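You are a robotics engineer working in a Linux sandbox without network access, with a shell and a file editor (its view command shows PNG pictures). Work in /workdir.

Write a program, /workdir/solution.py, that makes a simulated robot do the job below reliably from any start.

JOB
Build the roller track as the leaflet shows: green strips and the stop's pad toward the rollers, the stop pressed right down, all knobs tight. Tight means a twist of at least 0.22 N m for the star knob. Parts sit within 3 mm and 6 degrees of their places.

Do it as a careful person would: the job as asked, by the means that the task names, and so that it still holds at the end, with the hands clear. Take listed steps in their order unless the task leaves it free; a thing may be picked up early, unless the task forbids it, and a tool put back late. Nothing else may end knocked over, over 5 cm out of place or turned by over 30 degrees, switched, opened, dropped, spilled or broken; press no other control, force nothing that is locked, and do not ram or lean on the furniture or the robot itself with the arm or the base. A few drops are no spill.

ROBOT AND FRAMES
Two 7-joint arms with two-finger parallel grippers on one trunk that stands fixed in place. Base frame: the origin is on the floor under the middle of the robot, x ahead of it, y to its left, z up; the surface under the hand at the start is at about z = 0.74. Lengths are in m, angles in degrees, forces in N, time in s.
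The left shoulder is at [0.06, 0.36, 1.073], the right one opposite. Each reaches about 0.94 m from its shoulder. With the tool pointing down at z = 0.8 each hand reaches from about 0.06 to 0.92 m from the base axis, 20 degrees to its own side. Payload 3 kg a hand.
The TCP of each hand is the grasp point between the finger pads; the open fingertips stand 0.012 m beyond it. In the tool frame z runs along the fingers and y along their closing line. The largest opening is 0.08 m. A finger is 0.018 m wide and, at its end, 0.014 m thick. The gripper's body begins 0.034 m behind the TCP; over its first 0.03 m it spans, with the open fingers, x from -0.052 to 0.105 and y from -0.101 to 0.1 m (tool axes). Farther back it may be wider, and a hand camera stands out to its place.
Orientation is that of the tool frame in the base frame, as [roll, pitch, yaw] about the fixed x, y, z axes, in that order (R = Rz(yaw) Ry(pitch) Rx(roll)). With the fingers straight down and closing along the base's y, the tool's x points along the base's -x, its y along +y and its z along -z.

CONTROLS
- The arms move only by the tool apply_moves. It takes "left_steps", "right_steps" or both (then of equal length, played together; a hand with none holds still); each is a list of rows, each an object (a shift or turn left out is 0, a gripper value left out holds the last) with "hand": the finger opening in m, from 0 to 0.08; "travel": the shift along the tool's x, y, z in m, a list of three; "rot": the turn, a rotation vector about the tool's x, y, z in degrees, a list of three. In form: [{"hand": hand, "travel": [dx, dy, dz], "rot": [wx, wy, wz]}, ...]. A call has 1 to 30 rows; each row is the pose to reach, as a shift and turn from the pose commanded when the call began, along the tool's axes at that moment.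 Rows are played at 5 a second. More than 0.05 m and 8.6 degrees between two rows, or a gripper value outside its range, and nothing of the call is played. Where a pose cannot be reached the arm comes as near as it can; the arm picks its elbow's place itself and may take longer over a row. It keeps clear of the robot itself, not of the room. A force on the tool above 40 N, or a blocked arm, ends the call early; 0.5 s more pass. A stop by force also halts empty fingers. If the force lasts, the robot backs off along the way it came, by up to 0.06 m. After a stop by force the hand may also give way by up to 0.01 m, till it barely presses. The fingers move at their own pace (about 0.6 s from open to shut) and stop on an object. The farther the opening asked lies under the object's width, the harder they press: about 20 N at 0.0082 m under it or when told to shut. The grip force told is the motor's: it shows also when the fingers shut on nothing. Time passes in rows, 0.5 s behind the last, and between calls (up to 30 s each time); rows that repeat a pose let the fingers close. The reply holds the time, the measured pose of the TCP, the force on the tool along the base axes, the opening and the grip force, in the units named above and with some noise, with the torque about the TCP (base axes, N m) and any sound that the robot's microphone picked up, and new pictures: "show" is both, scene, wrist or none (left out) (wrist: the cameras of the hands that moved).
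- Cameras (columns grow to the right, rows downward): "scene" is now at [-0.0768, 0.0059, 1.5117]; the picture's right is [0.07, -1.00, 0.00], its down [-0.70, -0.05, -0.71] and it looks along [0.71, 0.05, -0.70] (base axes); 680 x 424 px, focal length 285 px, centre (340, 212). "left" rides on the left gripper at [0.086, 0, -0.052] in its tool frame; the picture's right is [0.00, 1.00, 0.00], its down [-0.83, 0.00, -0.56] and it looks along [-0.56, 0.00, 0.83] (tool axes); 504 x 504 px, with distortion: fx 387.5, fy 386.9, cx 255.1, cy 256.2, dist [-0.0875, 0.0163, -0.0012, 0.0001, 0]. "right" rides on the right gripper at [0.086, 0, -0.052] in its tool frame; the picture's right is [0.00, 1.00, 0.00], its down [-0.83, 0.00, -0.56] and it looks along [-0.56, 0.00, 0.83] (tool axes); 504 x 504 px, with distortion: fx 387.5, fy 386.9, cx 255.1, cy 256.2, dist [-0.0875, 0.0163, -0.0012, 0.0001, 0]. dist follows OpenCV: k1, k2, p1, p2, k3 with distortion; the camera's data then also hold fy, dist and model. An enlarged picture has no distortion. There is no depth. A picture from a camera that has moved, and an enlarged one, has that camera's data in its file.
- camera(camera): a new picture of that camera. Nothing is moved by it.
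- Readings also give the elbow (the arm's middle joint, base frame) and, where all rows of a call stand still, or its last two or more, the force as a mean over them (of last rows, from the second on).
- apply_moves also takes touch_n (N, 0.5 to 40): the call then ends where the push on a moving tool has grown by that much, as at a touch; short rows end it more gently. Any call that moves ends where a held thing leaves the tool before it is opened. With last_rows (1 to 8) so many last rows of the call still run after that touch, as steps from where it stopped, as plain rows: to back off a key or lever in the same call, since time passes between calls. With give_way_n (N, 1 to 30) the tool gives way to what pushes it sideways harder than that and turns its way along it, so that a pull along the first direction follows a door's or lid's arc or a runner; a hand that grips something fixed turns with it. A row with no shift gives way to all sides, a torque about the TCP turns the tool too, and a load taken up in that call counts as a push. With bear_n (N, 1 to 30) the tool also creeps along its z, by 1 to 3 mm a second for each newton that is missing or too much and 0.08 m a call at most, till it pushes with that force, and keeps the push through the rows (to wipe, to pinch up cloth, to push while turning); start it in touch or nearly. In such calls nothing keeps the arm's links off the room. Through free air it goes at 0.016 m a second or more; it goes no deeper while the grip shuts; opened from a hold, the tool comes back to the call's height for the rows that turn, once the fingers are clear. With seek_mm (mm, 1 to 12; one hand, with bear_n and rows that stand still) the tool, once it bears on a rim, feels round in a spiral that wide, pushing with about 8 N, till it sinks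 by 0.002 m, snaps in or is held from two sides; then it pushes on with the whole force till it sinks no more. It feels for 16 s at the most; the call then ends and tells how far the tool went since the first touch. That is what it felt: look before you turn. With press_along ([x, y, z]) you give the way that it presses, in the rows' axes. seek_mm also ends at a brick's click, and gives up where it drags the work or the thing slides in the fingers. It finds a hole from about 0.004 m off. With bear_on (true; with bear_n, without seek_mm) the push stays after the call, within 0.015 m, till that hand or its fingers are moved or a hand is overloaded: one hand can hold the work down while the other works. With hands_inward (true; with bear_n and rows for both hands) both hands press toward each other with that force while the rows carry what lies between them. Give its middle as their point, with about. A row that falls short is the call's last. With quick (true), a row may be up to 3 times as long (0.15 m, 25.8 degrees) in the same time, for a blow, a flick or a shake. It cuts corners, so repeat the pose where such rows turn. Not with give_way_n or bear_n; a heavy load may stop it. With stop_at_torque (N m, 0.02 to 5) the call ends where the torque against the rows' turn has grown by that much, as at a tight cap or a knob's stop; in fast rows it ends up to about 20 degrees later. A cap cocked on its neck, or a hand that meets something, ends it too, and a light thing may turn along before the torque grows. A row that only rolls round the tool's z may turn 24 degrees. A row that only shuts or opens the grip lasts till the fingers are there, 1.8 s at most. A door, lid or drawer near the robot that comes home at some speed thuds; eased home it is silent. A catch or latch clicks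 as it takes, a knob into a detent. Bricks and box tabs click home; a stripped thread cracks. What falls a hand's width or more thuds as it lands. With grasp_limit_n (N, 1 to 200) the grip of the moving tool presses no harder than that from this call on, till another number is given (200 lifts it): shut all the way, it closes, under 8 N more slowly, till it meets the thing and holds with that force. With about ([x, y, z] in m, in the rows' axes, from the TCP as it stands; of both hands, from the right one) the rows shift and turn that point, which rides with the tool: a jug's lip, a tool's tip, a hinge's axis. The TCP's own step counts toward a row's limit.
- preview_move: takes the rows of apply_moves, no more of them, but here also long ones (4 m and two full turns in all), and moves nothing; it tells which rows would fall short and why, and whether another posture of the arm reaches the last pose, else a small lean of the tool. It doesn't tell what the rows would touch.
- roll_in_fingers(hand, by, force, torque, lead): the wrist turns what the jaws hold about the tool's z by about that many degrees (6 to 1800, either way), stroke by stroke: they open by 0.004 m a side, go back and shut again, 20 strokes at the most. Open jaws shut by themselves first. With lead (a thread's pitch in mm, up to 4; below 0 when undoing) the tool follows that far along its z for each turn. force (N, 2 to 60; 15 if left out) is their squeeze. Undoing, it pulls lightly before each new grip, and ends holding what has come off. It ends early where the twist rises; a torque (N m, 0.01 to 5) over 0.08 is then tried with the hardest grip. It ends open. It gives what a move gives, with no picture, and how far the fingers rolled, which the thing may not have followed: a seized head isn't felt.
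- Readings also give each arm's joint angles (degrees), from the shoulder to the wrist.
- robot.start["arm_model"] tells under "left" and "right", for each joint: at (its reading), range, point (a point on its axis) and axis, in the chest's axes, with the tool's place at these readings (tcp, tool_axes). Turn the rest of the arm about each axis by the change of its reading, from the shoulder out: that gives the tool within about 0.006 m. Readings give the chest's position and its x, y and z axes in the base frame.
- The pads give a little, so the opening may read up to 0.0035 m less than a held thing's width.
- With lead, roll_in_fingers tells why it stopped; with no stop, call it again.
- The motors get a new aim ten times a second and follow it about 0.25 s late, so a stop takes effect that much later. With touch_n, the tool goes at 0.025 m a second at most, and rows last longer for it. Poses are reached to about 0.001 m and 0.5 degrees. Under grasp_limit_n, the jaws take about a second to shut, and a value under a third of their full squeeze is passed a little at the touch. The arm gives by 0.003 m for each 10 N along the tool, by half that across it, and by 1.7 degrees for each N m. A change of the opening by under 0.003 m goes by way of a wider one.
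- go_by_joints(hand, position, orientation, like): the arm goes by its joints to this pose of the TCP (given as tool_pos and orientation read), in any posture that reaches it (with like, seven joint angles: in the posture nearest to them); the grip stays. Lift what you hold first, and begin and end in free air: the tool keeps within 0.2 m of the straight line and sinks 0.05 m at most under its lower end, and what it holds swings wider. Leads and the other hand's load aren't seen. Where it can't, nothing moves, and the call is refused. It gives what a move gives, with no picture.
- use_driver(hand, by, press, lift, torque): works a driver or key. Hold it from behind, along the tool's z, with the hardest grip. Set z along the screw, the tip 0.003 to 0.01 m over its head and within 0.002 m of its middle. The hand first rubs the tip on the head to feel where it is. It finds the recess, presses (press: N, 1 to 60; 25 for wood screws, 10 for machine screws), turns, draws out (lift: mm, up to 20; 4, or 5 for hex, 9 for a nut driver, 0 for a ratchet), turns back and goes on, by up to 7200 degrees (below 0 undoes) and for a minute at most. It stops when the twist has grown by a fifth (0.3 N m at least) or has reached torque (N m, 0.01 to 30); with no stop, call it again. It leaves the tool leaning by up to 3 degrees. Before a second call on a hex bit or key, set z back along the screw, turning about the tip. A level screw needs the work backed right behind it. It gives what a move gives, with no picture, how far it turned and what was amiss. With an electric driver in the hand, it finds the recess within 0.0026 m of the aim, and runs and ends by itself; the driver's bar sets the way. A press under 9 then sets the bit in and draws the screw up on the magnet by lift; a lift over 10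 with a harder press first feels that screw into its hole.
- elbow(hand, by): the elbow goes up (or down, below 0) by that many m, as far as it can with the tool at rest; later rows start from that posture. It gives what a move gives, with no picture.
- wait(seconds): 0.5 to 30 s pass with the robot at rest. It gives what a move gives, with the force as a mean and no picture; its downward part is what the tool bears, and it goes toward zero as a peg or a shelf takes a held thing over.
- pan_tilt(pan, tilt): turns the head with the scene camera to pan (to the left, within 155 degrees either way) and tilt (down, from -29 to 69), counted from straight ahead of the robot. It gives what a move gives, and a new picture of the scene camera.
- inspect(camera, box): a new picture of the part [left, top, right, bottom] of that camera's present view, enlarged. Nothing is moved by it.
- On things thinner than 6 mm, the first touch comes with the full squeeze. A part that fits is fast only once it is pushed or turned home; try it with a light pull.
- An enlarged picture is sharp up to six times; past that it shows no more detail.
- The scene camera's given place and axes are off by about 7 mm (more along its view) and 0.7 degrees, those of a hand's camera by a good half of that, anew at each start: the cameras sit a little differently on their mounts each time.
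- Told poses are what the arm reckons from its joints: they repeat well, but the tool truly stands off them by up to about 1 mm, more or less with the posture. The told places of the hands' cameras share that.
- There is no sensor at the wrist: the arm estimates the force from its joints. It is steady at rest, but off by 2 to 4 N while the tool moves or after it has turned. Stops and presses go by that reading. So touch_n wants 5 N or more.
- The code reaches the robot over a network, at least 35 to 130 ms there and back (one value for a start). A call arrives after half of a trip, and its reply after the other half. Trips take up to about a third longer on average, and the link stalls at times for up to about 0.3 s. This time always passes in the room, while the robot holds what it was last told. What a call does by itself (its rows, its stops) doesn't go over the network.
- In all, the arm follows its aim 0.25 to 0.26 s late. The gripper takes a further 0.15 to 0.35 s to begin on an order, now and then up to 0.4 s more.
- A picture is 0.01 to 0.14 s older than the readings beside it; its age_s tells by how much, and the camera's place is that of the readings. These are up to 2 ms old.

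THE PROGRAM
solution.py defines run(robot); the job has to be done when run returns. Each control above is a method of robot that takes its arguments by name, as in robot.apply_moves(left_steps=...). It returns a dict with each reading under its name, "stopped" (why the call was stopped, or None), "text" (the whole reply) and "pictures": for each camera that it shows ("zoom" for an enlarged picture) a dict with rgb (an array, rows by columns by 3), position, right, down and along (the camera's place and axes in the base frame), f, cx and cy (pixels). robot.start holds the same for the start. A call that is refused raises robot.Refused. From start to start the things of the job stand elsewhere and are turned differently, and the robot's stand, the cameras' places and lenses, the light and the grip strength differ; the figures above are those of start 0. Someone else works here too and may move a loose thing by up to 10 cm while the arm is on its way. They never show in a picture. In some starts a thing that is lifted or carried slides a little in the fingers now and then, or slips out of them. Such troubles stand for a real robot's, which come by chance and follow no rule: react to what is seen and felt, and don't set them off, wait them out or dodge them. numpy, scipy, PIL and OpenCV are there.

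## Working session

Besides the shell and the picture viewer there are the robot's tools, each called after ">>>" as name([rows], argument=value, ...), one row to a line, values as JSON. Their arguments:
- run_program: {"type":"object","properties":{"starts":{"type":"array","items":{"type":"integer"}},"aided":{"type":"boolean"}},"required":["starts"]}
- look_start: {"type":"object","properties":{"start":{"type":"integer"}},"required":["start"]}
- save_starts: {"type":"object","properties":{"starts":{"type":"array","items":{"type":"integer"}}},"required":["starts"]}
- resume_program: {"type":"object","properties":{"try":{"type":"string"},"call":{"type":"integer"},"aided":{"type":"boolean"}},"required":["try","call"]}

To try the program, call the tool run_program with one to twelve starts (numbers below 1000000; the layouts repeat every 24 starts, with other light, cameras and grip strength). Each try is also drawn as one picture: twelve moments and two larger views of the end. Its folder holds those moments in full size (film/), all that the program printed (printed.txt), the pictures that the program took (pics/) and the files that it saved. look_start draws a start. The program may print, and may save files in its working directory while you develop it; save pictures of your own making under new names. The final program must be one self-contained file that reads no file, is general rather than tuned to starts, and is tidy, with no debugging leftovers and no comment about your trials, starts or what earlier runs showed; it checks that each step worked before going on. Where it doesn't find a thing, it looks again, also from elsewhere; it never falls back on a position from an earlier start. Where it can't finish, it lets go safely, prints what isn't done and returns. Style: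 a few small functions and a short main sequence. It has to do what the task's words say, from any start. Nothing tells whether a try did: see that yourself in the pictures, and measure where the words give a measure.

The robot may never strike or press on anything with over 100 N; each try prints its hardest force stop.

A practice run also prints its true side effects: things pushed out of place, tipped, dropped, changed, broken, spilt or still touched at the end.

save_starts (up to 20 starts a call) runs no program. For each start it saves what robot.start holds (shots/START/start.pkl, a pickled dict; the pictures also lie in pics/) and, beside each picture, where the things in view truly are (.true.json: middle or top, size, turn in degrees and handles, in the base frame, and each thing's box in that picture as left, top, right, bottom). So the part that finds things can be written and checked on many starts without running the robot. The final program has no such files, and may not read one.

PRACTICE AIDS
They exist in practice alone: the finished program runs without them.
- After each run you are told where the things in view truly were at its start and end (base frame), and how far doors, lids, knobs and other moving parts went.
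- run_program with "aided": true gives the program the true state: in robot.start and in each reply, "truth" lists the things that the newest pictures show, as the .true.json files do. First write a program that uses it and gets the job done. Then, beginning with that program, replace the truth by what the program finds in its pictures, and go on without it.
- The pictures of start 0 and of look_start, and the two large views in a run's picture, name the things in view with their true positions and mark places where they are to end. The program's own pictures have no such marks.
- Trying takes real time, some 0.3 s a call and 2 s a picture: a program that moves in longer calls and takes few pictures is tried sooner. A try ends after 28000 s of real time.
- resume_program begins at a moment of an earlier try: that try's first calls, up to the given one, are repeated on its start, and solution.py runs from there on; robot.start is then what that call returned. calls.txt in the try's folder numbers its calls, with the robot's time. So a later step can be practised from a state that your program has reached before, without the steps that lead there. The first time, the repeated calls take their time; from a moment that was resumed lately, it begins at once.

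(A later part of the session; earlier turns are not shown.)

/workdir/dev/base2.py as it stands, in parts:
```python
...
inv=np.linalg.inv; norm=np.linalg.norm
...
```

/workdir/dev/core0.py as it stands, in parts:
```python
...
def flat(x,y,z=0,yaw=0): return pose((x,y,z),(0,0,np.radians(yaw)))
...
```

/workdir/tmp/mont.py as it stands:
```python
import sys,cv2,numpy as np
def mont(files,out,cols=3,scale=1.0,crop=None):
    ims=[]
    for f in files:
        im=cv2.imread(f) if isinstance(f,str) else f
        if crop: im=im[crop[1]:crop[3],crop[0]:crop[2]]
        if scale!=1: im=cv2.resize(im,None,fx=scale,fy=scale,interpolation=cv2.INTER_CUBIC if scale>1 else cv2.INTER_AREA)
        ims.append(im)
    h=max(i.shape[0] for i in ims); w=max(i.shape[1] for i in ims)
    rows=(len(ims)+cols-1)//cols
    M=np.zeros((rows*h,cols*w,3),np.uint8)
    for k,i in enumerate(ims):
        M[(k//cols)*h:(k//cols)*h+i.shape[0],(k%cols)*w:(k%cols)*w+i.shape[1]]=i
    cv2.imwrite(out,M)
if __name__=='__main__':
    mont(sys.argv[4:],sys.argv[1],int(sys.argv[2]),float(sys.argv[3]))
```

View /workdir/tmp/a.png

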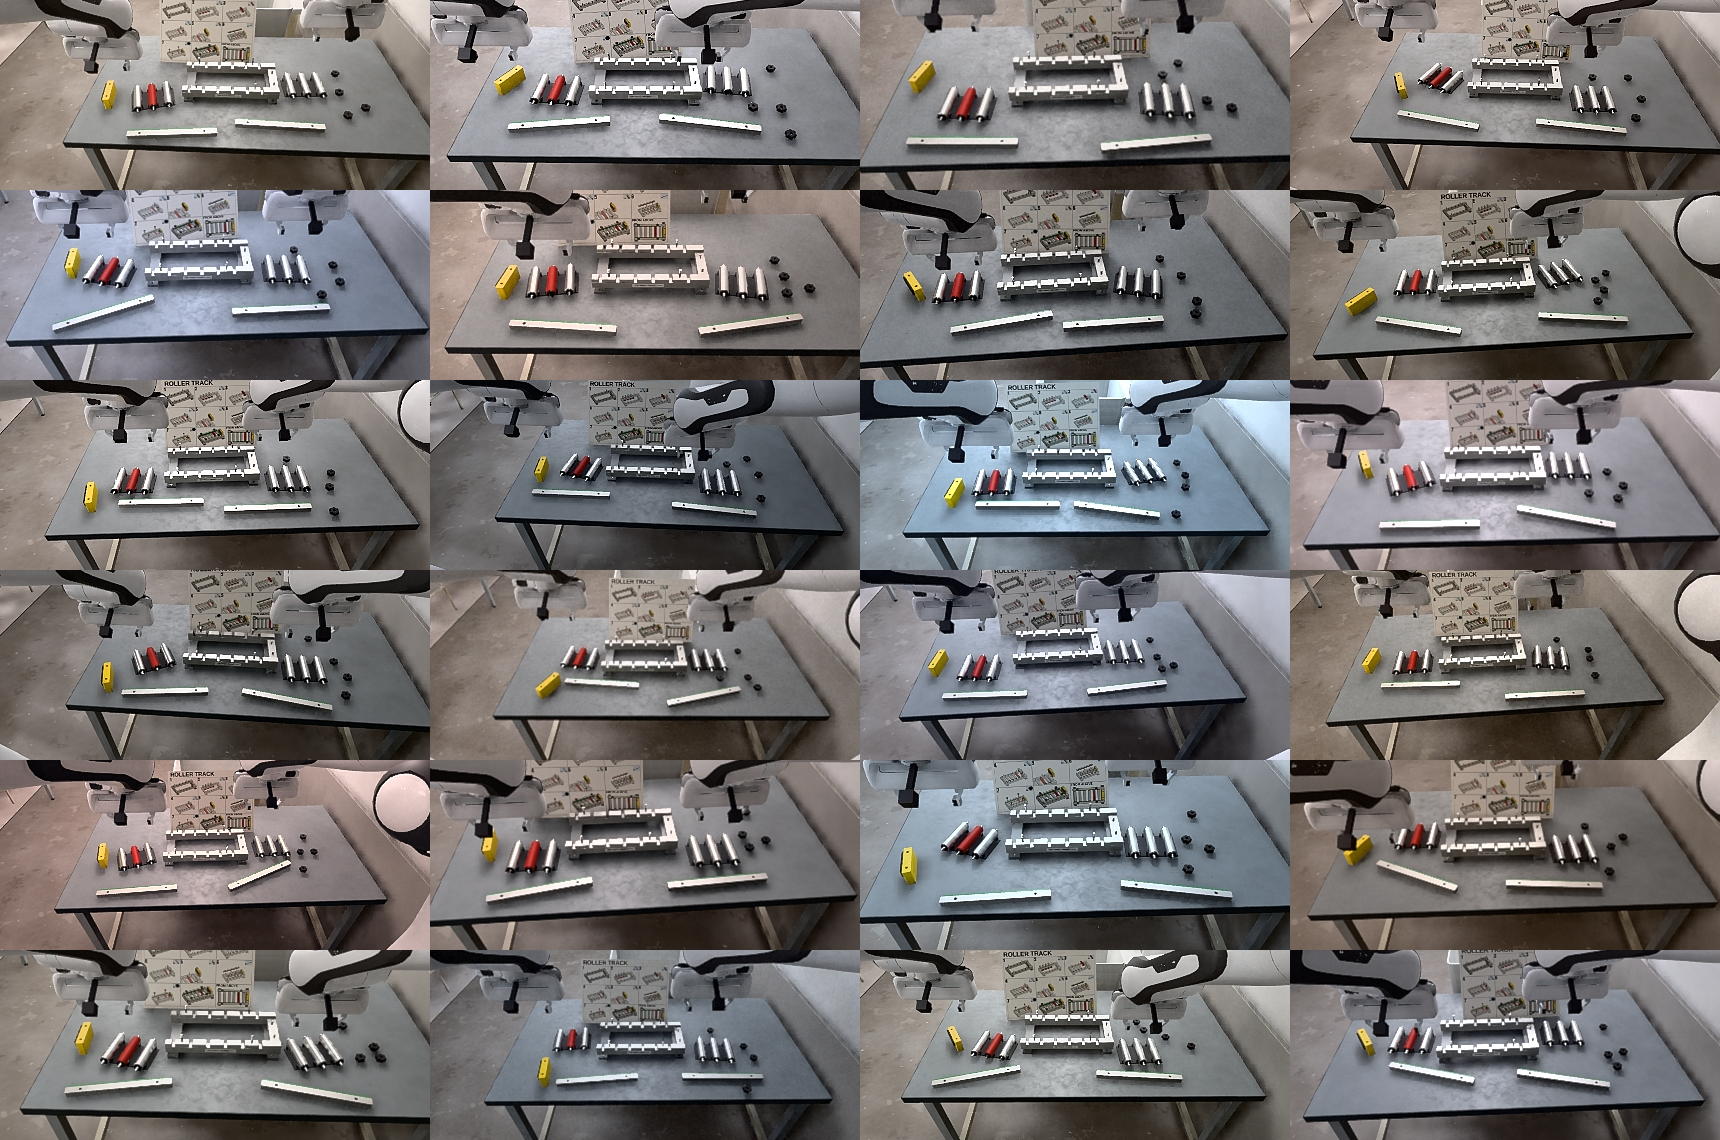

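```bash
cd /workdir && tail -32 runs/006_start4/solution.py; ls runs/006_start4/pics/*.png; python3 tmp/mont.py tmp/a.png 4 0.8 $(ls runs/006_start4/pics/*_right.png | tail -4) $(ls runs/006_start4/pics/*_left.png | tail -4); python3 dev/cal0.py runs/006_start4 runs/006_start6 2>&1 | tail -5
```

```text
        d=s.rot.inv().apply(np.asarray(pos)-s.pos); w=(s.rot.inv()*rot).as_rotvec(degrees=True)
        n=int(max(1,np.ceil(np.linalg.norm(d)/step),np.ceil(np.linalg.norm(w)/turn)))
        rows=[dict(travel=list(map(float,d*k/n)),rot=list(map(float,w*k/n))) for k in list(range(1,n+1))+[n]*hold]
        if hand is not None:
            for r in rows: r['hand']=hand
        return rows
    def move(s,pos=None,rot=None,hand=None,step=0.04,turn=8.0,hold=0,**kw):
        pos=s.pos if pos is None else np.array(pos,float); rot=s.rot if rot is None else rot
        r=s.note(s.robot.apply_moves(**{s.side+'_steps':s.rows(pos,rot,hand,step,turn,hold)},**kw))
        print(s.side,'t',r['time'],'at',s.pos,'err',(s.pos-pos)*1000,(s.rot*rot.inv()).as_rotvec(degrees=True).round(2),'F',s.force,'w',s.width,r[s.side+'_grip_force'],'q',s.q,r['stopped'])
        return r
    def pic(s,box=None):
        if box is None: return s.robot.camera(camera=s.side)['pictures'][s.side]
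        return s.robot.inspect(camera=s.side,box=box)['pictures']['zoom']
def aim(target,dist,rot):
    cam=np.array(target)-dist*rot.apply([-0.5623,0,0.8269])
    return cam-rot.apply([0.086,0,-0.052])
def zoom(robot,pts):
    p=robot.start['pictures']['scene']; d=np.array(pts)-p['position']; z=d@p['along']
    u=p['cx']+p['f']*(d@p['right'])/z; v=p['cy']+p['f']*(d@p['down'])/z
    return robot.inspect(camera='scene',box=[int(max(0,u.min())),int(max(0,v.min())),int(min(680,u.max())),int(min(424,v.max()))])
def run(robot):
    L,R=Arm(robot,'left'),Arm(robot,'right')
    for A,s in ((R,-1),(L,1)): A.move([0.56,s*0.40,1.15],down(0))
    zoom(robot,[(x,y,0.76) for x in (0.46,1.02) for y in (-0.62,0.03)])
    zoom(robot,[(x,y,0.76) for x in (0.46,1.02) for y in (0.62,-0.03)])
    zoom(robot,[(0.72,-0.25,0.74),(0.72,0.25,0.74),(1.05,0,1.1)])
    for A,s in ((R,-1),(L,1)):
        for tgt,dist,yaw,lean in (([0.80,s*0.05,0.785],0.26,-90*s,0),([0.79,s*0.02,0.785],0.30,-15*s,0),([0.79,s*0.10,0.785],0.26,50*s,0),([0.86,s*0.10,0.785],0.24,-15*s,25)):
            rot=down(yaw,lean,yaw)
            A.move(aim(tgt,dist,rot),rot,hold=2,show='wrist')
        A.move([0.56,s*0.40,1.15],down(0))
runs/006_start4/pics/000_left.png
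runs/006_start4/pics/000_right.png
runs/006_start4/pics/000_scene.png
runs/006_start4/pics/003_zoom.png
runs/006_start4/pics/004_zoom.png
runs/006_start4/pics/005_zoom.png
runs/006_start4/pics/006_right.png
runs/006_start4/pics/008_right.png
runs/006_start4/pics/009_right.png
runs/006_start4/pics/011_right.png
runs/006_start4/pics/014_left.png
runs/006_start4/pics/015_left.png
runs/006_start4/pics/017_left.png
runs/006_start4/pics/018_left.png
runs/006_start4 right [0.8269 0.0122 0.7393] [-0.02  0.07  0.06] [-1.6  0.5  3.5] [-0.72 -0.02 -0.17] [0.6  0.66 0.58] 0.32 [ -0.1  -0.1 -52.1  -0.4 -29.   43. ]
runs/006_start4 left [0.8246 0.0352 0.7299] [-0.43 -1.08 -2.31] [ 5.3 -9.   4. ] [-0.9  -1.22  1.77] [0.28 0.27 0.35] 0.71 [  -4.5   -3.4 -424.7    6.1 -230.9  351.9]
runs/006_start6 right [0.8265 0.0122 0.7391] [-0.02  0.15  0.13] [1.5 0.6 7.4] [ 0.29 -0.13 -0.22] [0.62 0.66 0.63] 0.31 [  0.5  -0.4 -86.9   0.6 -48.3  71.8]
runs/006_start6 left [0.8275 0.0349 0.7542] [-0.7   1.16  0.33] [  2.7  19.5 -15.6] [ 2.08 -0.27 -0.37] [0.31 0.2  0.29] 0.62 [    3.8    44.9 -7831.5    24.2 -4407.9  6480.4]
```

View /workdir/tmp/a.png

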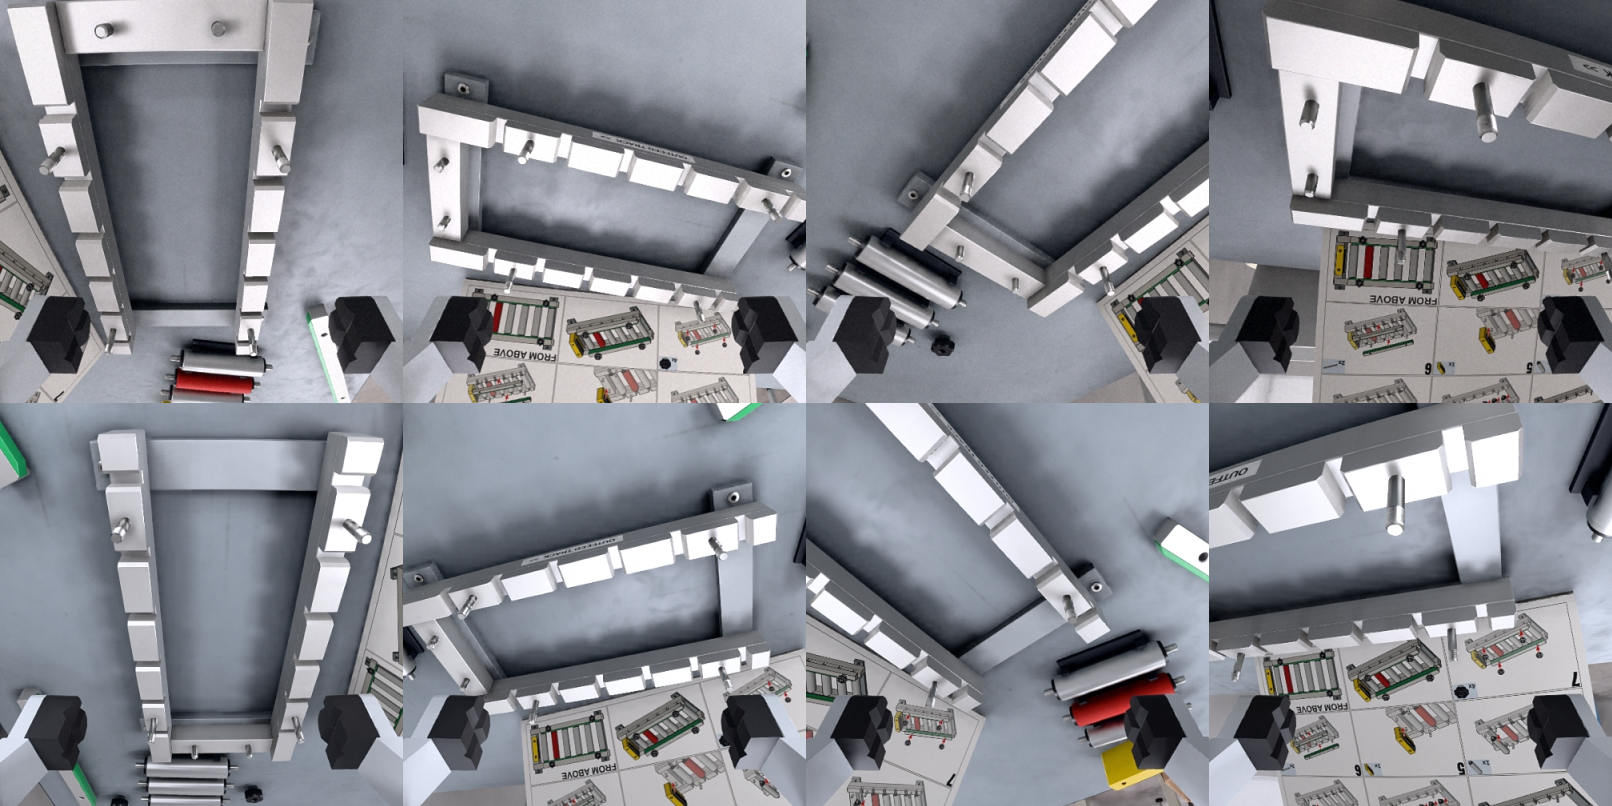

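```bash
mkdir -p /workdir/src && cd /workdir && cat > src/a_geom.py <<'E'
"""Build the roller track: six rollers, the end stop, two guide rails and four star knobs.

Parts are found by fitting models of their edges to the pictures of the hand cameras.
Poses are 4 x 4 matrices; lengths are in mm, angles in degrees.
"""
import cv2
import numpy as np
from numpy.linalg import inv, norm
from scipy.spatial import ConvexHull
from scipy.spatial.transform import Rotation

TABLE = 740


class Trouble(Exception):
    """A step did not work."""


# ---------------------------------------------------------------- poses

def pose(shift=(0, 0, 0), turn=(0, 0, 0)):
    """Pose from a position and a rotation vector."""
    T = np.eye(4)
    T[:3, :3], T[:3, 3] = Rotation.from_rotvec(turn, degrees=True).as_matrix(), shift
    return T


def at(x=0, y=0, z=0, yaw=0):
    return pose((x, y, z), (0, 0, yaw))


def spot(T):
    return T[:3, 3].copy()


def turn_of(T):
    return Rotation.from_matrix(T[:3, :3]).as_rotvec(degrees=True)


def yaw_of(T):
    return np.degrees(np.arctan2(T[1, 0], T[0, 0]))


def wrap(angle, period=360):
    return (angle + period / 2) % period - period / 2


def apply(T, points):
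    return np.asarray(points) @ T[:3, :3].T + T[:3, 3]


def unit(v):
    return v / np.maximum(norm(v, axis=-1, keepdims=True), 1e-12)


def grip(point=(0, 0, 0), yaw=0, lean=0):
    """Tool pose: the camera on the side that yaw names, the fingers leaning out that way."""
    return at(*point, yaw) @ pose(turn=(0, -lean, 0)) @ pose(turn=(180, 0, 0))


E
cat > src/b_shapes.py <<'E'
# ---------------------------------------------------------------- models of the parts

def circle(radius, x=0, y=0, corners=24):
    angle = np.linspace(0, 2 * np.pi, corners, endpoint=False)
    return np.c_[x + radius * np.cos(angle), y + radius * np.sin(angle)]


def oblong(x0, x1, y0, y1):
    return [(x0, y0), (x1, y0), (x1, y1), (x0, y1)]


def solid(*levels, axis=2):
    """Corners of a solid whose outlines, given with their heights, are stacked along an axis."""
    return np.array([np.roll(np.c_[outline, np.full(len(outline), height)], axis + 1, axis=1)
                     for outline, height in levels], float)


def prism(outline, low, high, axis=2):
    return solid((outline, low), (outline, high), axis=axis)


class Shape:
    """A few solids, with points every step along their edges."""

    def __init__(self, step, *solids):
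        self.hulls = [np.unique(ConvexHull(s.reshape(-1, 3)).equations.round(5), axis=0) for s in solids]
        edges = []
        for number, s in enumerate(solids):
            beside = np.roll(s, -1, 1)
            walls = unit(np.cross(beside[1:] - s[:-1], s[1:] - beside[:-1]))
            lid = np.broadcast_to(unit(np.cross(s[0], beside[0]).sum(0)), s[:1].shape)
            faces = np.concatenate([-lid, walls, lid])
            for group in (s, beside, faces[:-1], faces[1:]), (s[:-1], s[1:], walls, np.roll(walls, 1, 1)):
                for a, b, face, other in np.stack(group, 2).reshape(-1, 4, 3):
                    for point in np.linspace(a, b, int(norm(b - a) / step) + 3)[1:-1]:
                        edges.append((point, unit(b - a), face, other, number))
        self.points, self.along, self.face, self.other, self.owner = map(np.array, zip(*edges))

    def hides(self, eye, points, owner=-1):
        """Which points lie behind one of the solids, their own apart."""
        hidden = np.zeros(len(points), bool)
        for number, hull in enumerate(self.hulls):
            out, rate = points @ hull[:, :3].T + hull[:, 3] + 0.2, (eye - points) @ hull[:, :3].T + 1e-9
            enters, leaves = np.where(rate < 0, -out / rate, 0).max(1), np.where(rate > 0, -out / rate, 1).min(1)
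            hidden |= (enters.clip(0) < leaves) & (owner != number)
        return hidden

    def edges(self, eye):
        """Points and directions of the outline and the sharp edges that show from eye."""
        sight = unit(eye - self.points)
        front, also = (self.face * sight).sum(1) > 0, (self.other * sight).sum(1) > 0
        sharp = (self.face * self.other).sum(1) < 0.85
        shown = np.flatnonzero(((front != also) | front & sharp) & (abs((sight * self.along).sum(1)) < 0.95))
        shown = shown[~self.hides(eye, self.points[shown], self.owner[shown])]
        return self.points[shown], self.along[shown]


def frame_shape():
    solids = [prism(oblong(-66, 66, -206, -176), 10, 36)]
    for x in -90, 66:
        solids.append(prism(oblong(x, x + 24, -206, 168), 8, 36))
        for y in range(-168, 169, 56):
            tooth = np.array([(-23.4, 36), (23.4, 36), (23.4, 46.4), (21.2, 50), (-21.2, 50), (-23.4, 46.4)]) + (y, 0)
            tooth[:, 0] = np.where(tooth[:, 0] < -168, -205.5, np.minimum(tooth[:, 0], 168))
            solids.append(prism(tooth, x, x + 24, axis=0))
    return Shape(7, *solids)


def star(radius):
    return circle(radius + 1.3 * np.cos(np.arange(72) * np.pi / 6), corners=72)


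FRAME = frame_shape()
FINGER = Shape(99, solid((oblong(-13, 13, -1, 32), -40), (oblong(-10.5, 10.5, -1.5, 17), 13)))
ROLLER = Shape(4, prism(circle(14.5, corners=36), -60, 60, 0), prism(circle(12.5), -64, 64, 0), prism(circle(4, corners=16), -78, 78, 0))
STOP = Shape(3, prism(oblong(-55, 55, -12, 12), 0, 52), prism(oblong(-44, 44, 12, 20), 28, 48),
             *[prism(circle(4.3, x, 0, 16), 51.9, 52) for x in (-35, 35)])
RAIL = Shape(4, prism(oblong(-156, 156, -11, 11), 0, 20), prism([(152, 11), (147, 17), (-147, 17), (-152, 11)], 2, 20),
             *[prism(circle(4.4, x, 0, 16), 19.9, 20) for x in (-112, 112)])
KNOB = Shape(99, solid((star(13.9), 8), (star(15.7), 10), (star(15.7), 20), (star(13.9), 22)),
             prism(circle(9), 0, 8), prism(circle(5.3), 21.9, 22))


E
python3 dev/partdims.py
```

```text
roller [ 0.8164 -0.3038  0.7595  2.9864  0.8126 -0.2444  0.7595  4.2021] {'r': 13.86, 'h': 59.41, 'ch': 0.01, 'rc': 12.41, 'hc': 63.45, 'ra': 3.02, 'ha': 77.47} [0.7  0.65 0.7  0.69]
roller [ 0.7131  0.3506  0.7594 14.4221  0.7277  0.2945  0.7594 14.5072] {'r': 15.11, 'h': 60.19, 'ch': 1.05, 'rc': 12.37, 'hc': 63.87, 'ra': 1.34, 'ha': 76.82} [0.78 0.98 0.72 0.87 0.8  0.83]
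knob [ 0.6609 -0.433   0.7394  2.5239] {'r0': 13.86, 'a': -1.28, 'b': -0.02, 'c': 1.5, 'z0': 8.0, 'z1': 7.74, 'z2': 21.8, 'z3': 21.87, 'rh': 8.13, 'ro': 5.32} [0.74 0.69 0.43]
stop [0.7231 0.4614 0.7401 6.9295] {'l': 54.69, 'w': 12.14, 'h': 51.45, 'pl': 44.15, 'pw': 19.59, 'p0': 27.65, 'p1': 48.05, 'hx': 34.93, 'hr': 4.29} [0.91 0.85]
rail [0.5503 0.19   0.7403 4.4925] {'l': 156.42, 'w0': 10.93, 'w1': 11.17, 'h': 18.92, 'gl': 153.79, 'gl2': 148.79, 'gw': 16.68, 'g0': 2.0, 'g1': 18.69, 'hy': 112.04, 'hr': 4.18} [0.92 1.  ]
rail [ 0.6036 -0.1812  0.7592 -2.1612] {'l': 156.06, 'w0': 11.21, 'w1': 10.84, 'h': -0.06, 'gl': 152.23, 'gl2': 148.65, 'gw': 16.37, 'g0': -12.02, 'g1': -0.04, 'hy': 112.02, 'hr': 4.4} [0.76 0.83 0.97 0.98 0.95 0.86]
```

View /workdir/tmp/a.png

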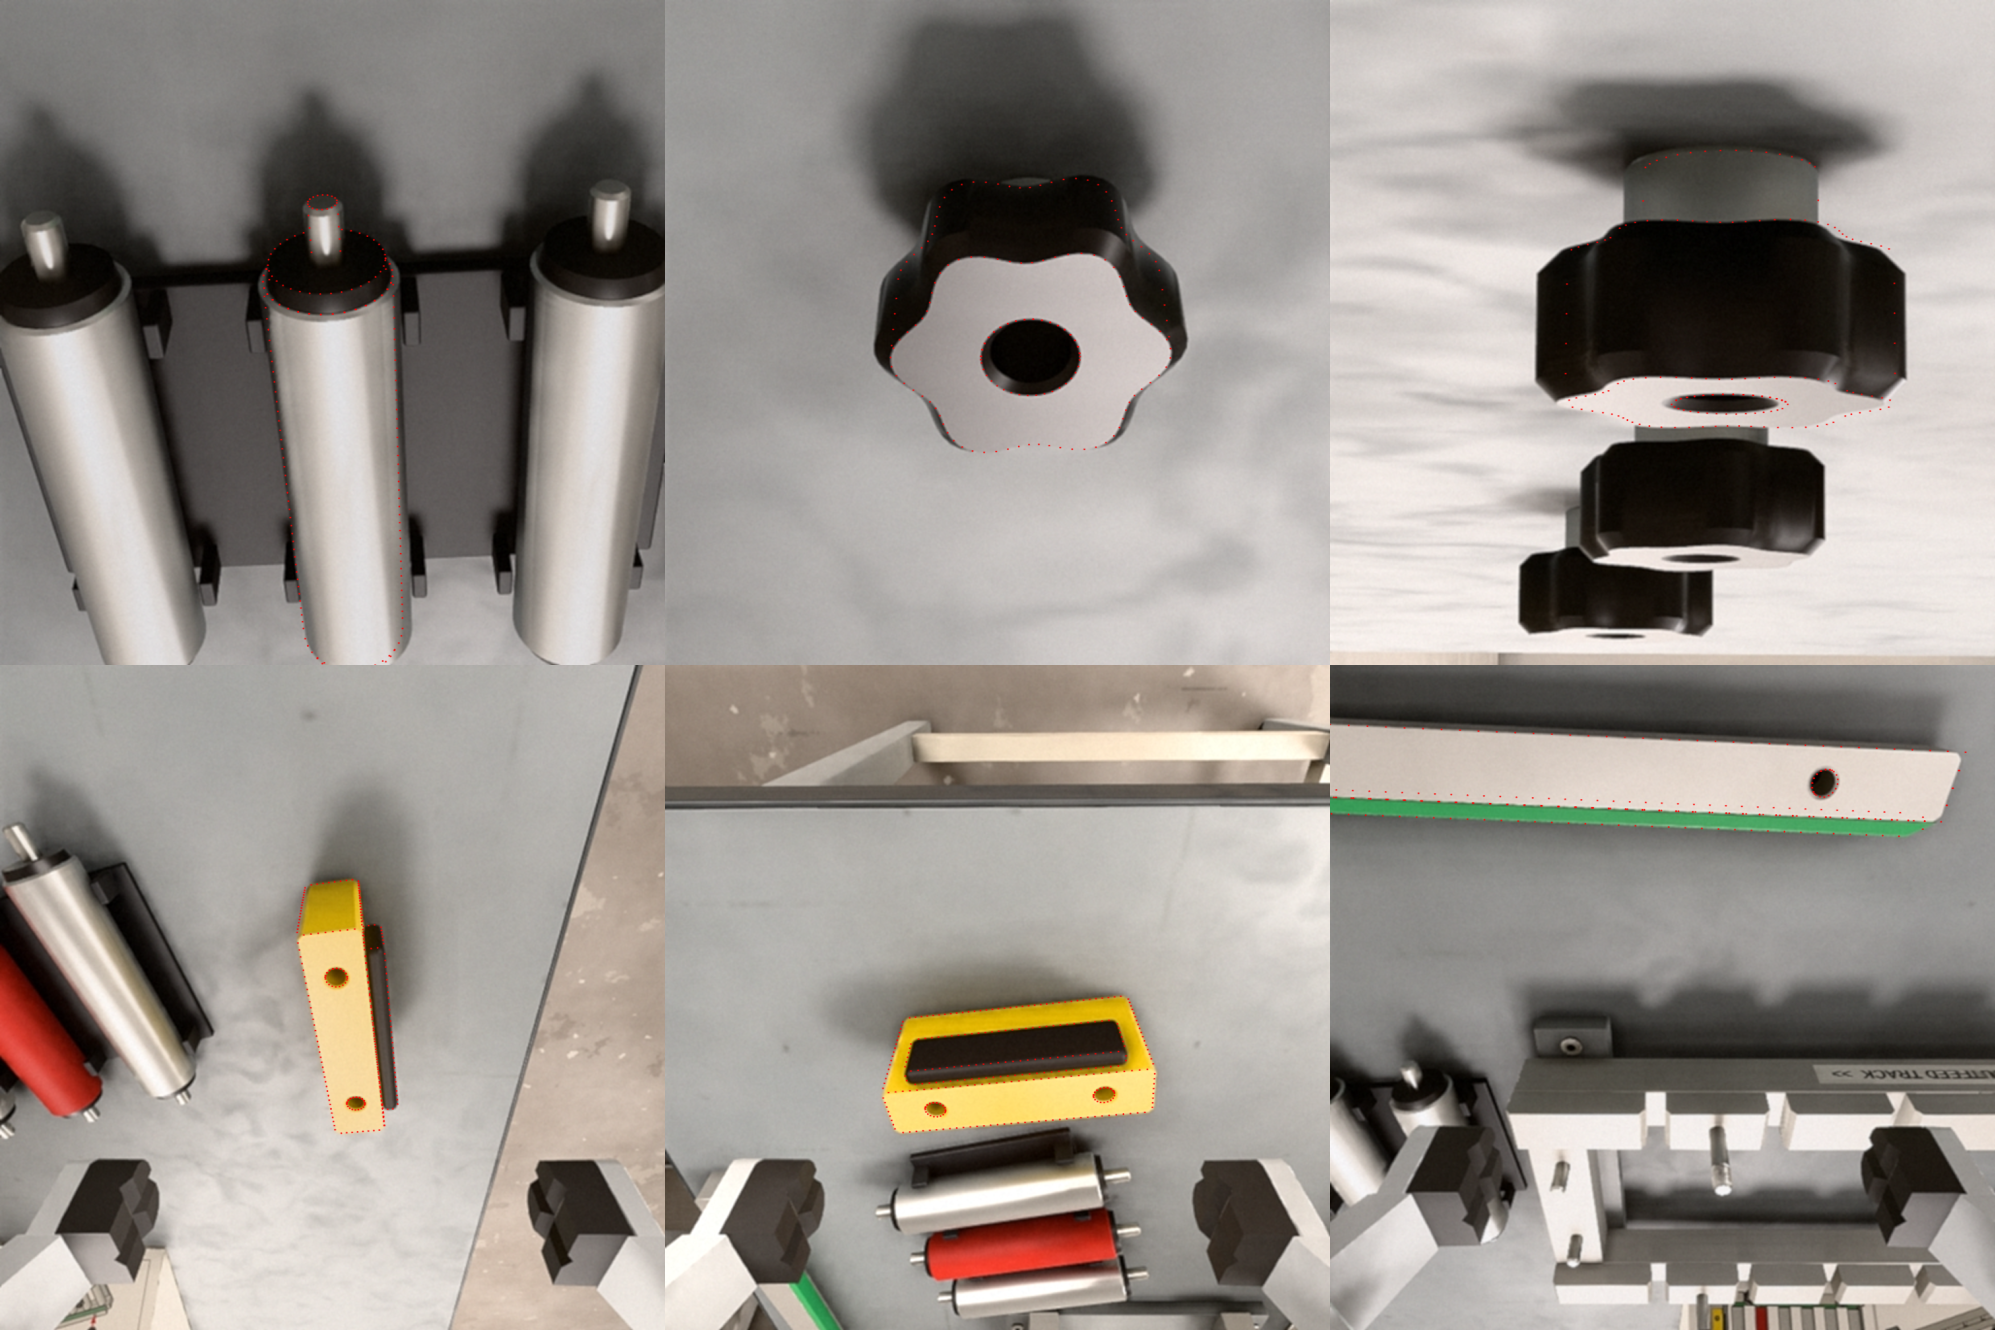

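```bash
cd /workdir && cat > src/c_vision.py <<'E'
# ---------------------------------------------------------------- vision

def sample(image, pixels):
    pixels = pixels.astype(np.float32)
    return cv2.remap(image, pixels[..., 0], pixels[..., 1], cv2.INTER_LINEAR, borderMode=cv2.BORDER_REPLICATE)


class View:
    """A picture without distortion, its camera's pose, and the (shape, pose) pairs that cover parts of it."""

    def __init__(self, picture, mount, cover):
        self.lens = np.array([[picture["f"], 0, picture["cx"]], [0, picture.get("fy", picture["f"]), picture["cy"]], [0, 0, 1]])
        axes = np.c_[picture["right"], picture["down"], picture["along"]]
        self.pose = pose(1000 * np.array(picture["position"]), turn_of(axes)) @ mount
        image = cv2.undistort(np.float32(picture["rgb"]), self.lens, np.float64(picture.get("dist", np.zeros(5))))
        self.image, self.cover = cv2.GaussianBlur(image, (0, 0), 0.6), cover

    def project(self, points):
        rays = apply(inv(self.pose), points) @ self.lens.T
        return rays[..., :2] / np.maximum(rays[..., 2:], 1)

    def shows(self, points):
        pixels = self.project(points)
        shown = ((pixels > 5) & (pixels < np.array(self.image.shape[1::-1]) - 6)).all(1)
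        for shape, T in self.cover:
            shown &= ~shape.hides(spot(inv(T) @ self.pose), apply(inv(T), points))
        return shown

    def outline(self, shape, T):
        """The edge points of a shape at T that face the camera, with their normals in the picture."""
        points, along = shape.edges(spot(inv(T) @ self.pose))
        tangent = unit(self.project(apply(T, points + along)) - self.project(apply(T, points)))
        return points, tangent[:, ::-1] * (1, -1)

    def match(self, shape, T, reach):
        """Pair edge points with picture edges up to reach pixels off; also the share that lie on one."""
        points, normals = self.outline(shape, T)
        shown = self.shows(apply(T, points))
        points, normals = points[shown], normals[shown]
        if len(points) < 12:
            return points[:0], normals[:0], normals[:0], 0
        pixels, steps = self.project(apply(T, points)), np.arange(-reach - 1, reach + 1.1, 0.5)
        line = pixels[:, None] + normals[:, None] * steps[:, None]
        profile = sum(sample(self.image, line + side * normals[:, None, ::-1] * (1, -1)) for side in (-1, 0, 1)) / 3
        slope = norm(profile[:, 2:] - profile[:, :-2], axis=-1)
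        before, here, after = slope[:, :-2], slope[:, 1:-1], slope[:, 2:]
        peaks = here * ((here > before) & (here >= after) & (here > 8)) * np.exp(-(steps[2:-2] / reach) ** 2)
        rows = np.flatnonzero(peaks.any(1))
        best = rows, peaks[rows].argmax(1)
        off = steps[best[1] + 2] + (before - after)[best] / (before - 2 * here + after)[best] / 4
        return points[rows], pixels[rows] + normals[rows] * off[:, None], normals[rows], np.sum(abs(off) < 1.2) / len(points)


def adjust(model, spread, reach):
    """Find the small numbers x for which model(x), a list of (view, shape, pose), fits the pictures."""
    spread = np.array(spread, float)
    x = np.zeros(len(spread))
    for reach in np.geomspace(reach, 2, 7):
        matches = [view.match(shape, T, reach) for view, shape, T in model(x * spread)]

        def misses(x):
            return np.concatenate([((view.project(apply(T, points)) - pixels) * normals).sum(1)
                                   for (view, _, T), (points, pixels, normals, _) in zip(model(x * spread), matches)])

        miss, step = misses(x), 0 * x
        slopes = np.array([(misses(x + d) - miss) / 0.01 for d in 0.01 * np.eye(len(x))])
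        for _ in range(8):
            weighted = 0.2 * slopes / (1 + ((miss + step @ slopes) * 4 / reach) ** 2)
            step = -np.linalg.solve(weighted @ slopes.T + np.eye(len(x)), weighted @ miss + x)
        x = x + step
    return x * spread, np.mean([match[3] for match in matches])


def fit(views, shape, T, spread, reach=8):
    """Refine a pose; spread tells how far it may be off along and about its own axes."""
    x, quality = adjust(lambda x: [(view, shape, T @ pose(x[:3], x[3:])) for view in views], spread, reach)
    return T @ pose(x[:3], x[3:]), quality


def edge_maps(view, width):
    """For eight directions, how clear an edge lies within width pixels of each pixel."""
    dx, dy = [cv2.Sobel(view.image, -1, *order) / 8 for order in ((1, 0), (0, 1))]
    strength, maps = norm(np.hypot(dx, dy), axis=2) + 1e-3, []
    for angle in np.arange(8) * np.pi / 8:
        across = norm(dx * np.cos(angle) + dy * np.sin(angle), axis=2)
        clear = np.float32((across / strength) ** 8 * across ** 2 / (across ** 2 + 12 ** 2))
        maps.append(cv2.blur(cv2.dilate(clear, np.ones((width, width))), (3, 3)))
    return np.pad(maps, ((0, 0), (1, 1), (1, 1)), constant_values=0.2)


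def search(view, shape, T, span, yaws, step, count):
    """The count most likely poses of a shape that is shifted from T by up to span and turned by one of yaws."""
    line = np.arange(-span, span + 1, step)
    shifts = np.stack(np.meshgrid(line, line, 0), -1).reshape(-1, 3)
    maps = edge_maps(view, int(step * view.lens[0, 0] / norm(spot(T) - spot(view.pose)) / 2) * 2 + 1)
    camera, found = view.lens @ inv(view.pose)[:3], []
    for yaw in yaws:
        turned = T @ at(yaw=yaw)
        points, normals = view.outline(shape, turned)
        some = np.linspace(0, len(points) - 1, 120).astype(int)
        direction = np.round(np.arctan2(*normals[some].T[::-1]) * 8 / np.pi).astype(int) % 8
        u, v, depth = np.float32(camera[:, :3] @ shifts.T)[..., None] + np.float32(apply(camera @ turned, points[some]).T)[:, None]
        rows, columns = [(c / depth + 1.5).astype(int).clip(0, size - 1) for c, size in zip((v, u), maps.shape[1:])]
        score = maps[direction, rows, columns].mean(1).reshape(len(line), -1)
        for peak in np.flatnonzero((score == cv2.dilate(score, np.ones((5, 5)))) & (score > 0.25)):
            found.append((score.flat[peak], yaw, shifts[peak]))
    best = []
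    for _, yaw, shift in sorted(found, key=lambda f: -f[0])[:40 * count]:
        if all(norm(shift - other) > 2 * step or abs(wrap(yaw - turn)) > 90 for turn, other in best):
            best.append((yaw, shift))
    return [pose(shift) @ T @ at(yaw=yaw) for yaw, shift in best[:count]]


E
cat > src/d_hand.py <<'E'
# ---------------------------------------------------------------- motion

def play(plan, step=45, turn=8, hold=0, width=None, **options):
    """Move the hands of plan, {hand: poses}, together along straight lines; tell why they stopped early."""
    paths = {hand: [hand.pose] for hand in plan}
    for goals in zip(*plan.values()):
        legs = [(path, path[-1], spot(goal) - spot(path[-1]), turn_of(goal @ inv(path[-1])))
                for path, goal in zip(paths.values(), goals)]
        count = int(max(max(norm(shift) / step, norm(angle) / turn) for _, _, shift, angle in legs)) + 1
        for path, start, shift, angle in legs:
            path += [pose(spot(start) + shift * share, angle * share) @ pose(turn=turn_of(start))
                     for share in np.arange(1, count + 1) / count]
    jaws = {} if width is None else {"hand": width / 1000}
    for first in range(0, len(path) - 1 + hold, 30):
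        for hand, path in paths.items():
            start, *rows = (path + path[-1:] * hold)[first:first + 31]
            options[hand.side + "_steps"] = [dict(jaws, travel=(spot(T) / 1000).tolist(), rot=turn_of(T).tolist())
                                             for T in inv(start) @ rows]
        reply = hand.robot.apply_moves(**options)
        for hand in plan:
            hand.note(reply)
        if reply["stopped"]:
            return reply["stopped"]


class Hand:
    def __init__(self, robot, side):
        self.robot, self.side, self.sign = robot, side, 1 if side == "left" else -1
        self.mount = np.eye(4)
        self.frame = None
        self.note(robot.wait(seconds=0.5))

    def note(self, reply):
        def read(name):
            return np.array(reply[f"{self.side}_{name}"])

        self.pose = pose(1000 * read("tool_pos"), Rotation.from_euler("xyz", read("orientation"), degrees=True).as_rotvec(degrees=True))
        self.width, self.force, self.torque, self.joints = 1000 * read("width"), read("wrist_force"), read("ft_torque"), read("joint angles")

    def move(self, *goals, **options):
        return play({self: goals or [self.pose]}, **options)

    def shift(self, x=0, y=0, z=0, **options):
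        return self.move(at(x, y, z) @ self.pose, **options)

    def jaws(self, width):
        self.move(width=width, hold=1)

    def reaches(self, goal):
        T = inv(self.pose) @ goal
        rows = [dict(travel=(spot(T) / 1000).tolist(), rot=turn_of(T).tolist())]
        return "every row is in reach" in self.robot.preview_move(**{self.side + "_steps": rows})["text"]

    def look(self, cover=()):
        fingers = [(FINGER, self.pose @ at(yaw=yaw) @ at(y=self.width / 2)) for yaw in (0, 180)]
        return View(self.robot.camera(camera=self.side)["pictures"][self.side], self.mount, fingers + list(cover))


def aim(point, distance, yaw=0, lean=34):
    """Tool pose from which the hand's camera looks at a point."""
    return grip(point, yaw, lean) @ at(0.56 * distance - 86, 0, 52 - 0.83 * distance)


E
cat > src/z_debug.py <<'E'


# ================= DEBUG (development only)
import pickle, os, time, traceback
np.set_printoptions(precision=2, suppress=True, linewidth=220)
def log(*a):
    with open('log.txt', 'a') as f: print(*a, file=f)
def ps(T): return f'{spot(T).round(1)} {turn_of(T).round(2)}'
_note = Hand.note
CALL = [0]
def note(s, r):
    _note(s, r); s.r = r
    extra = {k: v for k, v in r.items() if not k.startswith(('left_', 'right_', 'chest', 'head', 'time', 'text', 'pictures', 'truth', 'stopped', 'arm_model')) and 'joints allow' not in k}
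    z = s.pose[:3, 2]
    log(f"  #{CALL[0]}", s.side[0], r['time'], spot(s.pose).round(1), f'yaw {yaw_of(s.pose):.1f} lean {np.degrees(np.arccos(-z[2])):.1f}', 'F', s.force, 'M', s.torque, 'w', round(float(s.width), 1), r[s.side + '_grip_force'], 'q', s.joints.round().astype(int), r['stopped'] or '', extra or '')
Hand.note = note
_look = Hand.look
def look(s, *a, **k):
    v = _look(s, *a, **k); v.name = f'{CALL[0]:03d}_{s.side}'; return v
Hand.look = look
NPIC = [0]
def overlay(v, items, scale=2):
    im = cv2.resize(v.image[:, :, ::-1].clip(0, 255).astype(np.uint8), None, fx=scale, fy=scale, interpolation=cv2.INTER_CUBIC)
    for (sh, T), col in zip(items, [(0, 0, 255), (255, 80, 0), (0, 200, 0), (255, 0, 255)] * 9):
        P = apply(T, v.outline(sh, T)[0]); P = P[v.shows(P)]
        for u in v.project(P): cv2.circle(im, tuple(np.round(((u + .5) * scale - .5) * 16).astype(int).tolist()), 16, col, -1, cv2.LINE_AA, 4)
    return im
def shape_name(sh): return next((k for k, v in globals().items() if v is sh), '?')
def dump(v, *items):
    NPIC[0] += 1
    cv2.imwrite(f'o_{getattr(v, "name", "x")}_{NPIC[0]}.jpg', overlay(v, items))
class Counting:
    def __init__(s, r): s._r = r
    def __getattr__(s, k):
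        a = getattr(s._r, k)
        if k in ('start', 'Refused'): return a
        def f(**kw):
            CALL[0] += 1
            return a(**kw)
        return f
if 'run' in globals():
    _run = run
    def run(robot):
        try: _run(Counting(robot))
        except Exception:
            log(traceback.format_exc()); print(traceback.format_exc()[-600:])
E
cat > dev/L.py <<'E'
import glob,json,sys,time
sys.path.insert(0,'/workdir/tmp')
from mont import mont
for _f in sorted(glob.glob('/workdir/src/[a-y]_*.py'))+['/workdir/src/z_debug.py']: exec(compile(open(_f).read(),_f,'exec'))
log=print
def load(f):
    f=f.replace('.png','')
    d=json.load(open(f+'.json')); d['rgb']=cv2.imread(f+'.png')[:,:,::-1].copy(); return d
CAM=pose((86,0,-52),turn_of(np.c_[(0,1,0),(-.8269,0,-.5623),(-.5623,0,.8269)]))
def view(f,mount=np.eye(4),w=80,cover=()):
    v=View(load(f),np.eye(4),[]); v.tool=v.pose@inv(CAM); v.pose=v.pose@mount
    v.cover=[(FINGER,v.tool@at(yaw=y)@at(y=w/2)) for y in (0,180)]+list(cover); v.name=f
    return v
E
cat > dev/t1.py <<'E'
from L import *
for d in sys.argv[1:]:
  for side in ('right','left'):
    vs=[view(f) for f in sorted(glob.glob(f'{d}/pics/*_{side}.png'))[1:5]]
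    t=time.time()
    c=search(vs[1],FRAME,at(800,0,740),120,range(-10,11,2),4,6); t1=time.time()-t
    r=[fit(vs[1:2],FRAME,T,(8,8,6,1,1,2)) for T in c]
    print([(round(q,2),spot(T).round().tolist()) for T,q in r][:4],round(t1,2),round(time.time()-t,2))
    F=max(r,key=lambda a:a[1])[0]
    x,q=adjust(lambda x:[(v,FRAME,v.pose@inv(v.pose@pose(x[6:9],x[9:]))@F@pose(x[:3],x[3:6])) for v in vs],(8,8,6,1,1,2,5,5,5,1,1,1),14)
    print(d,side,ps(F@pose(x[:3],x[3:6])),x[6:],q,time.time()-t)
mont([overlay(v,[(FRAME,v.pose@inv(v.pose@pose(x[6:9],x[9:]))@F@pose(x[:3],x[3:6]))]) for v in vs],'tmp/a.png',2,.8)
E
python3 dev/t1.py runs/006_start{4,6,8,11}
```

```text
[(np.float64(0.78), [820.0, 12.0, 739.0]), (np.float64(0.7), [820.0, -44.0, 739.0]), (np.float64(0.7), [821.0, 68.0, 739.0]), (np.float64(0.69), [820.0, -100.0, 739.0])] 0.69 1.04
runs/006_start4 right [826.9  12.2 738.5] [-0.02  0.04  0.03] [-1.63 -0.12  4.24 -0.75 -0.02 -0.14] 0.7403657514135843 1.4141769409179688
[(np.float64(0.75), [823.0, 8.0, 737.0]), (np.float64(0.72), [822.0, -48.0, 737.0]), (np.float64(0.65), [823.0, 65.0, 736.0]), (np.float64(0.64), [823.0, 121.0, 736.0])] 0.6 0.89
runs/006_start4 left [827.   10.1 739.8] [-0.02  0.13  0.04] [-0.37  2.18 -0.5  -0.42  0.49  0.03] 0.7302307550434269 1.2271130084991455
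[(np.float64(0.79), [824.0, 11.0, 746.0]), (np.float64(0.7), [824.0, -45.0, 745.0]), (np.float64(0.69), [825.0, 67.0, 745.0]), (np.float64(0.45), [832.0, 76.0, 738.0])] 0.63 0.94
runs/006_start6 right [826.7  12.2 738.2] [-0.01  0.11  0.07] [ 1.59 -0.27  8.2   0.22 -0.15 -0.15] 0.768664481872863 1.3143301010131836
[(np.float64(0.65), [830.0, 9.0, 734.0]), (np.float64(0.61), [830.0, -47.0, 734.0]), (np.float64(0.56), [830.0, 65.0, 734.0]), (np.float64(0.54), [830.0, 121.0, 734.0])] 0.59 0.89
runs/006_start6 left [826.6  10.1 739.4] [-0.02  0.06 -0.06] [-0.51 -1.85 -6.72 -0.27  0.07  0.16] 0.6563832881113784 1.1474080085754395
[(np.float64(0.74), [829.0, 11.0, 734.0]), (np.float64(0.64), [829.0, -45.0, 733.0]), (np.float64(0.65), [829.0, 67.0, 733.0]), (np.float64(0.63), [829.0, -101.0, 733.0])] 0.52 0.96
runs/006_start8 right [826.7  11.3 738.5] [ 0.03  0.   -0.13] [ 1.83 -1.62 -4.74 -0.45 -0.16  0.2 ] 0.7184721207868641 1.286147117614746
[(np.float64(0.76), [820.0, 10.0, 743.0]), (np.float64(0.72), [819.0, -46.0, 743.0]), (np.float64(0.65), [820.0, 66.0, 743.0]), (np.float64(0.69), [819.0, -102.0, 743.0])] 0.45 0.89
runs/006_start8 left [827.2  12.3 739.3] [ 0.11  0.04 -0.3 ] [ 2.49  2.34  6.85 -0.13  0.23 -0.19] 0.7353037754230034 1.2094674110412598
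[(np.float64(0.74), [832.0, 11.0, 737.0]), (np.float64(0.65), [832.0, -45.0, 737.0]), (np.float64(0.66), [833.0, 67.0, 737.0]), (np.float64(0.63), [832.0, -101.0, 736.0])] 0.58 0.98
runs/006_start11 right [828.3  12.1 740.1] [ 0.11 -0.16 -0.19] [ 1.69 -3.06 -4.55 -0.33  0.07 -0.16] 0.7382703555920245 1.2942914962768555
[(np.float64(0.75), [823.0, 10.0, 742.0]), (np.float64(0.72), [822.0, -46.0, 743.0]), (np.float64(0.65), [823.0, 66.0, 742.0]), (np.float64(0.68), [822.0, -102.0, 743.0])] 0.47 0.87
runs/006_start11 left [825.9  11.9 740.3] [-0.03 -0.03 -0.04] [-0.88  1.66  3.26  0.09  0.51 -0.14] 0.7284788811196339 1.1534857749938965
```

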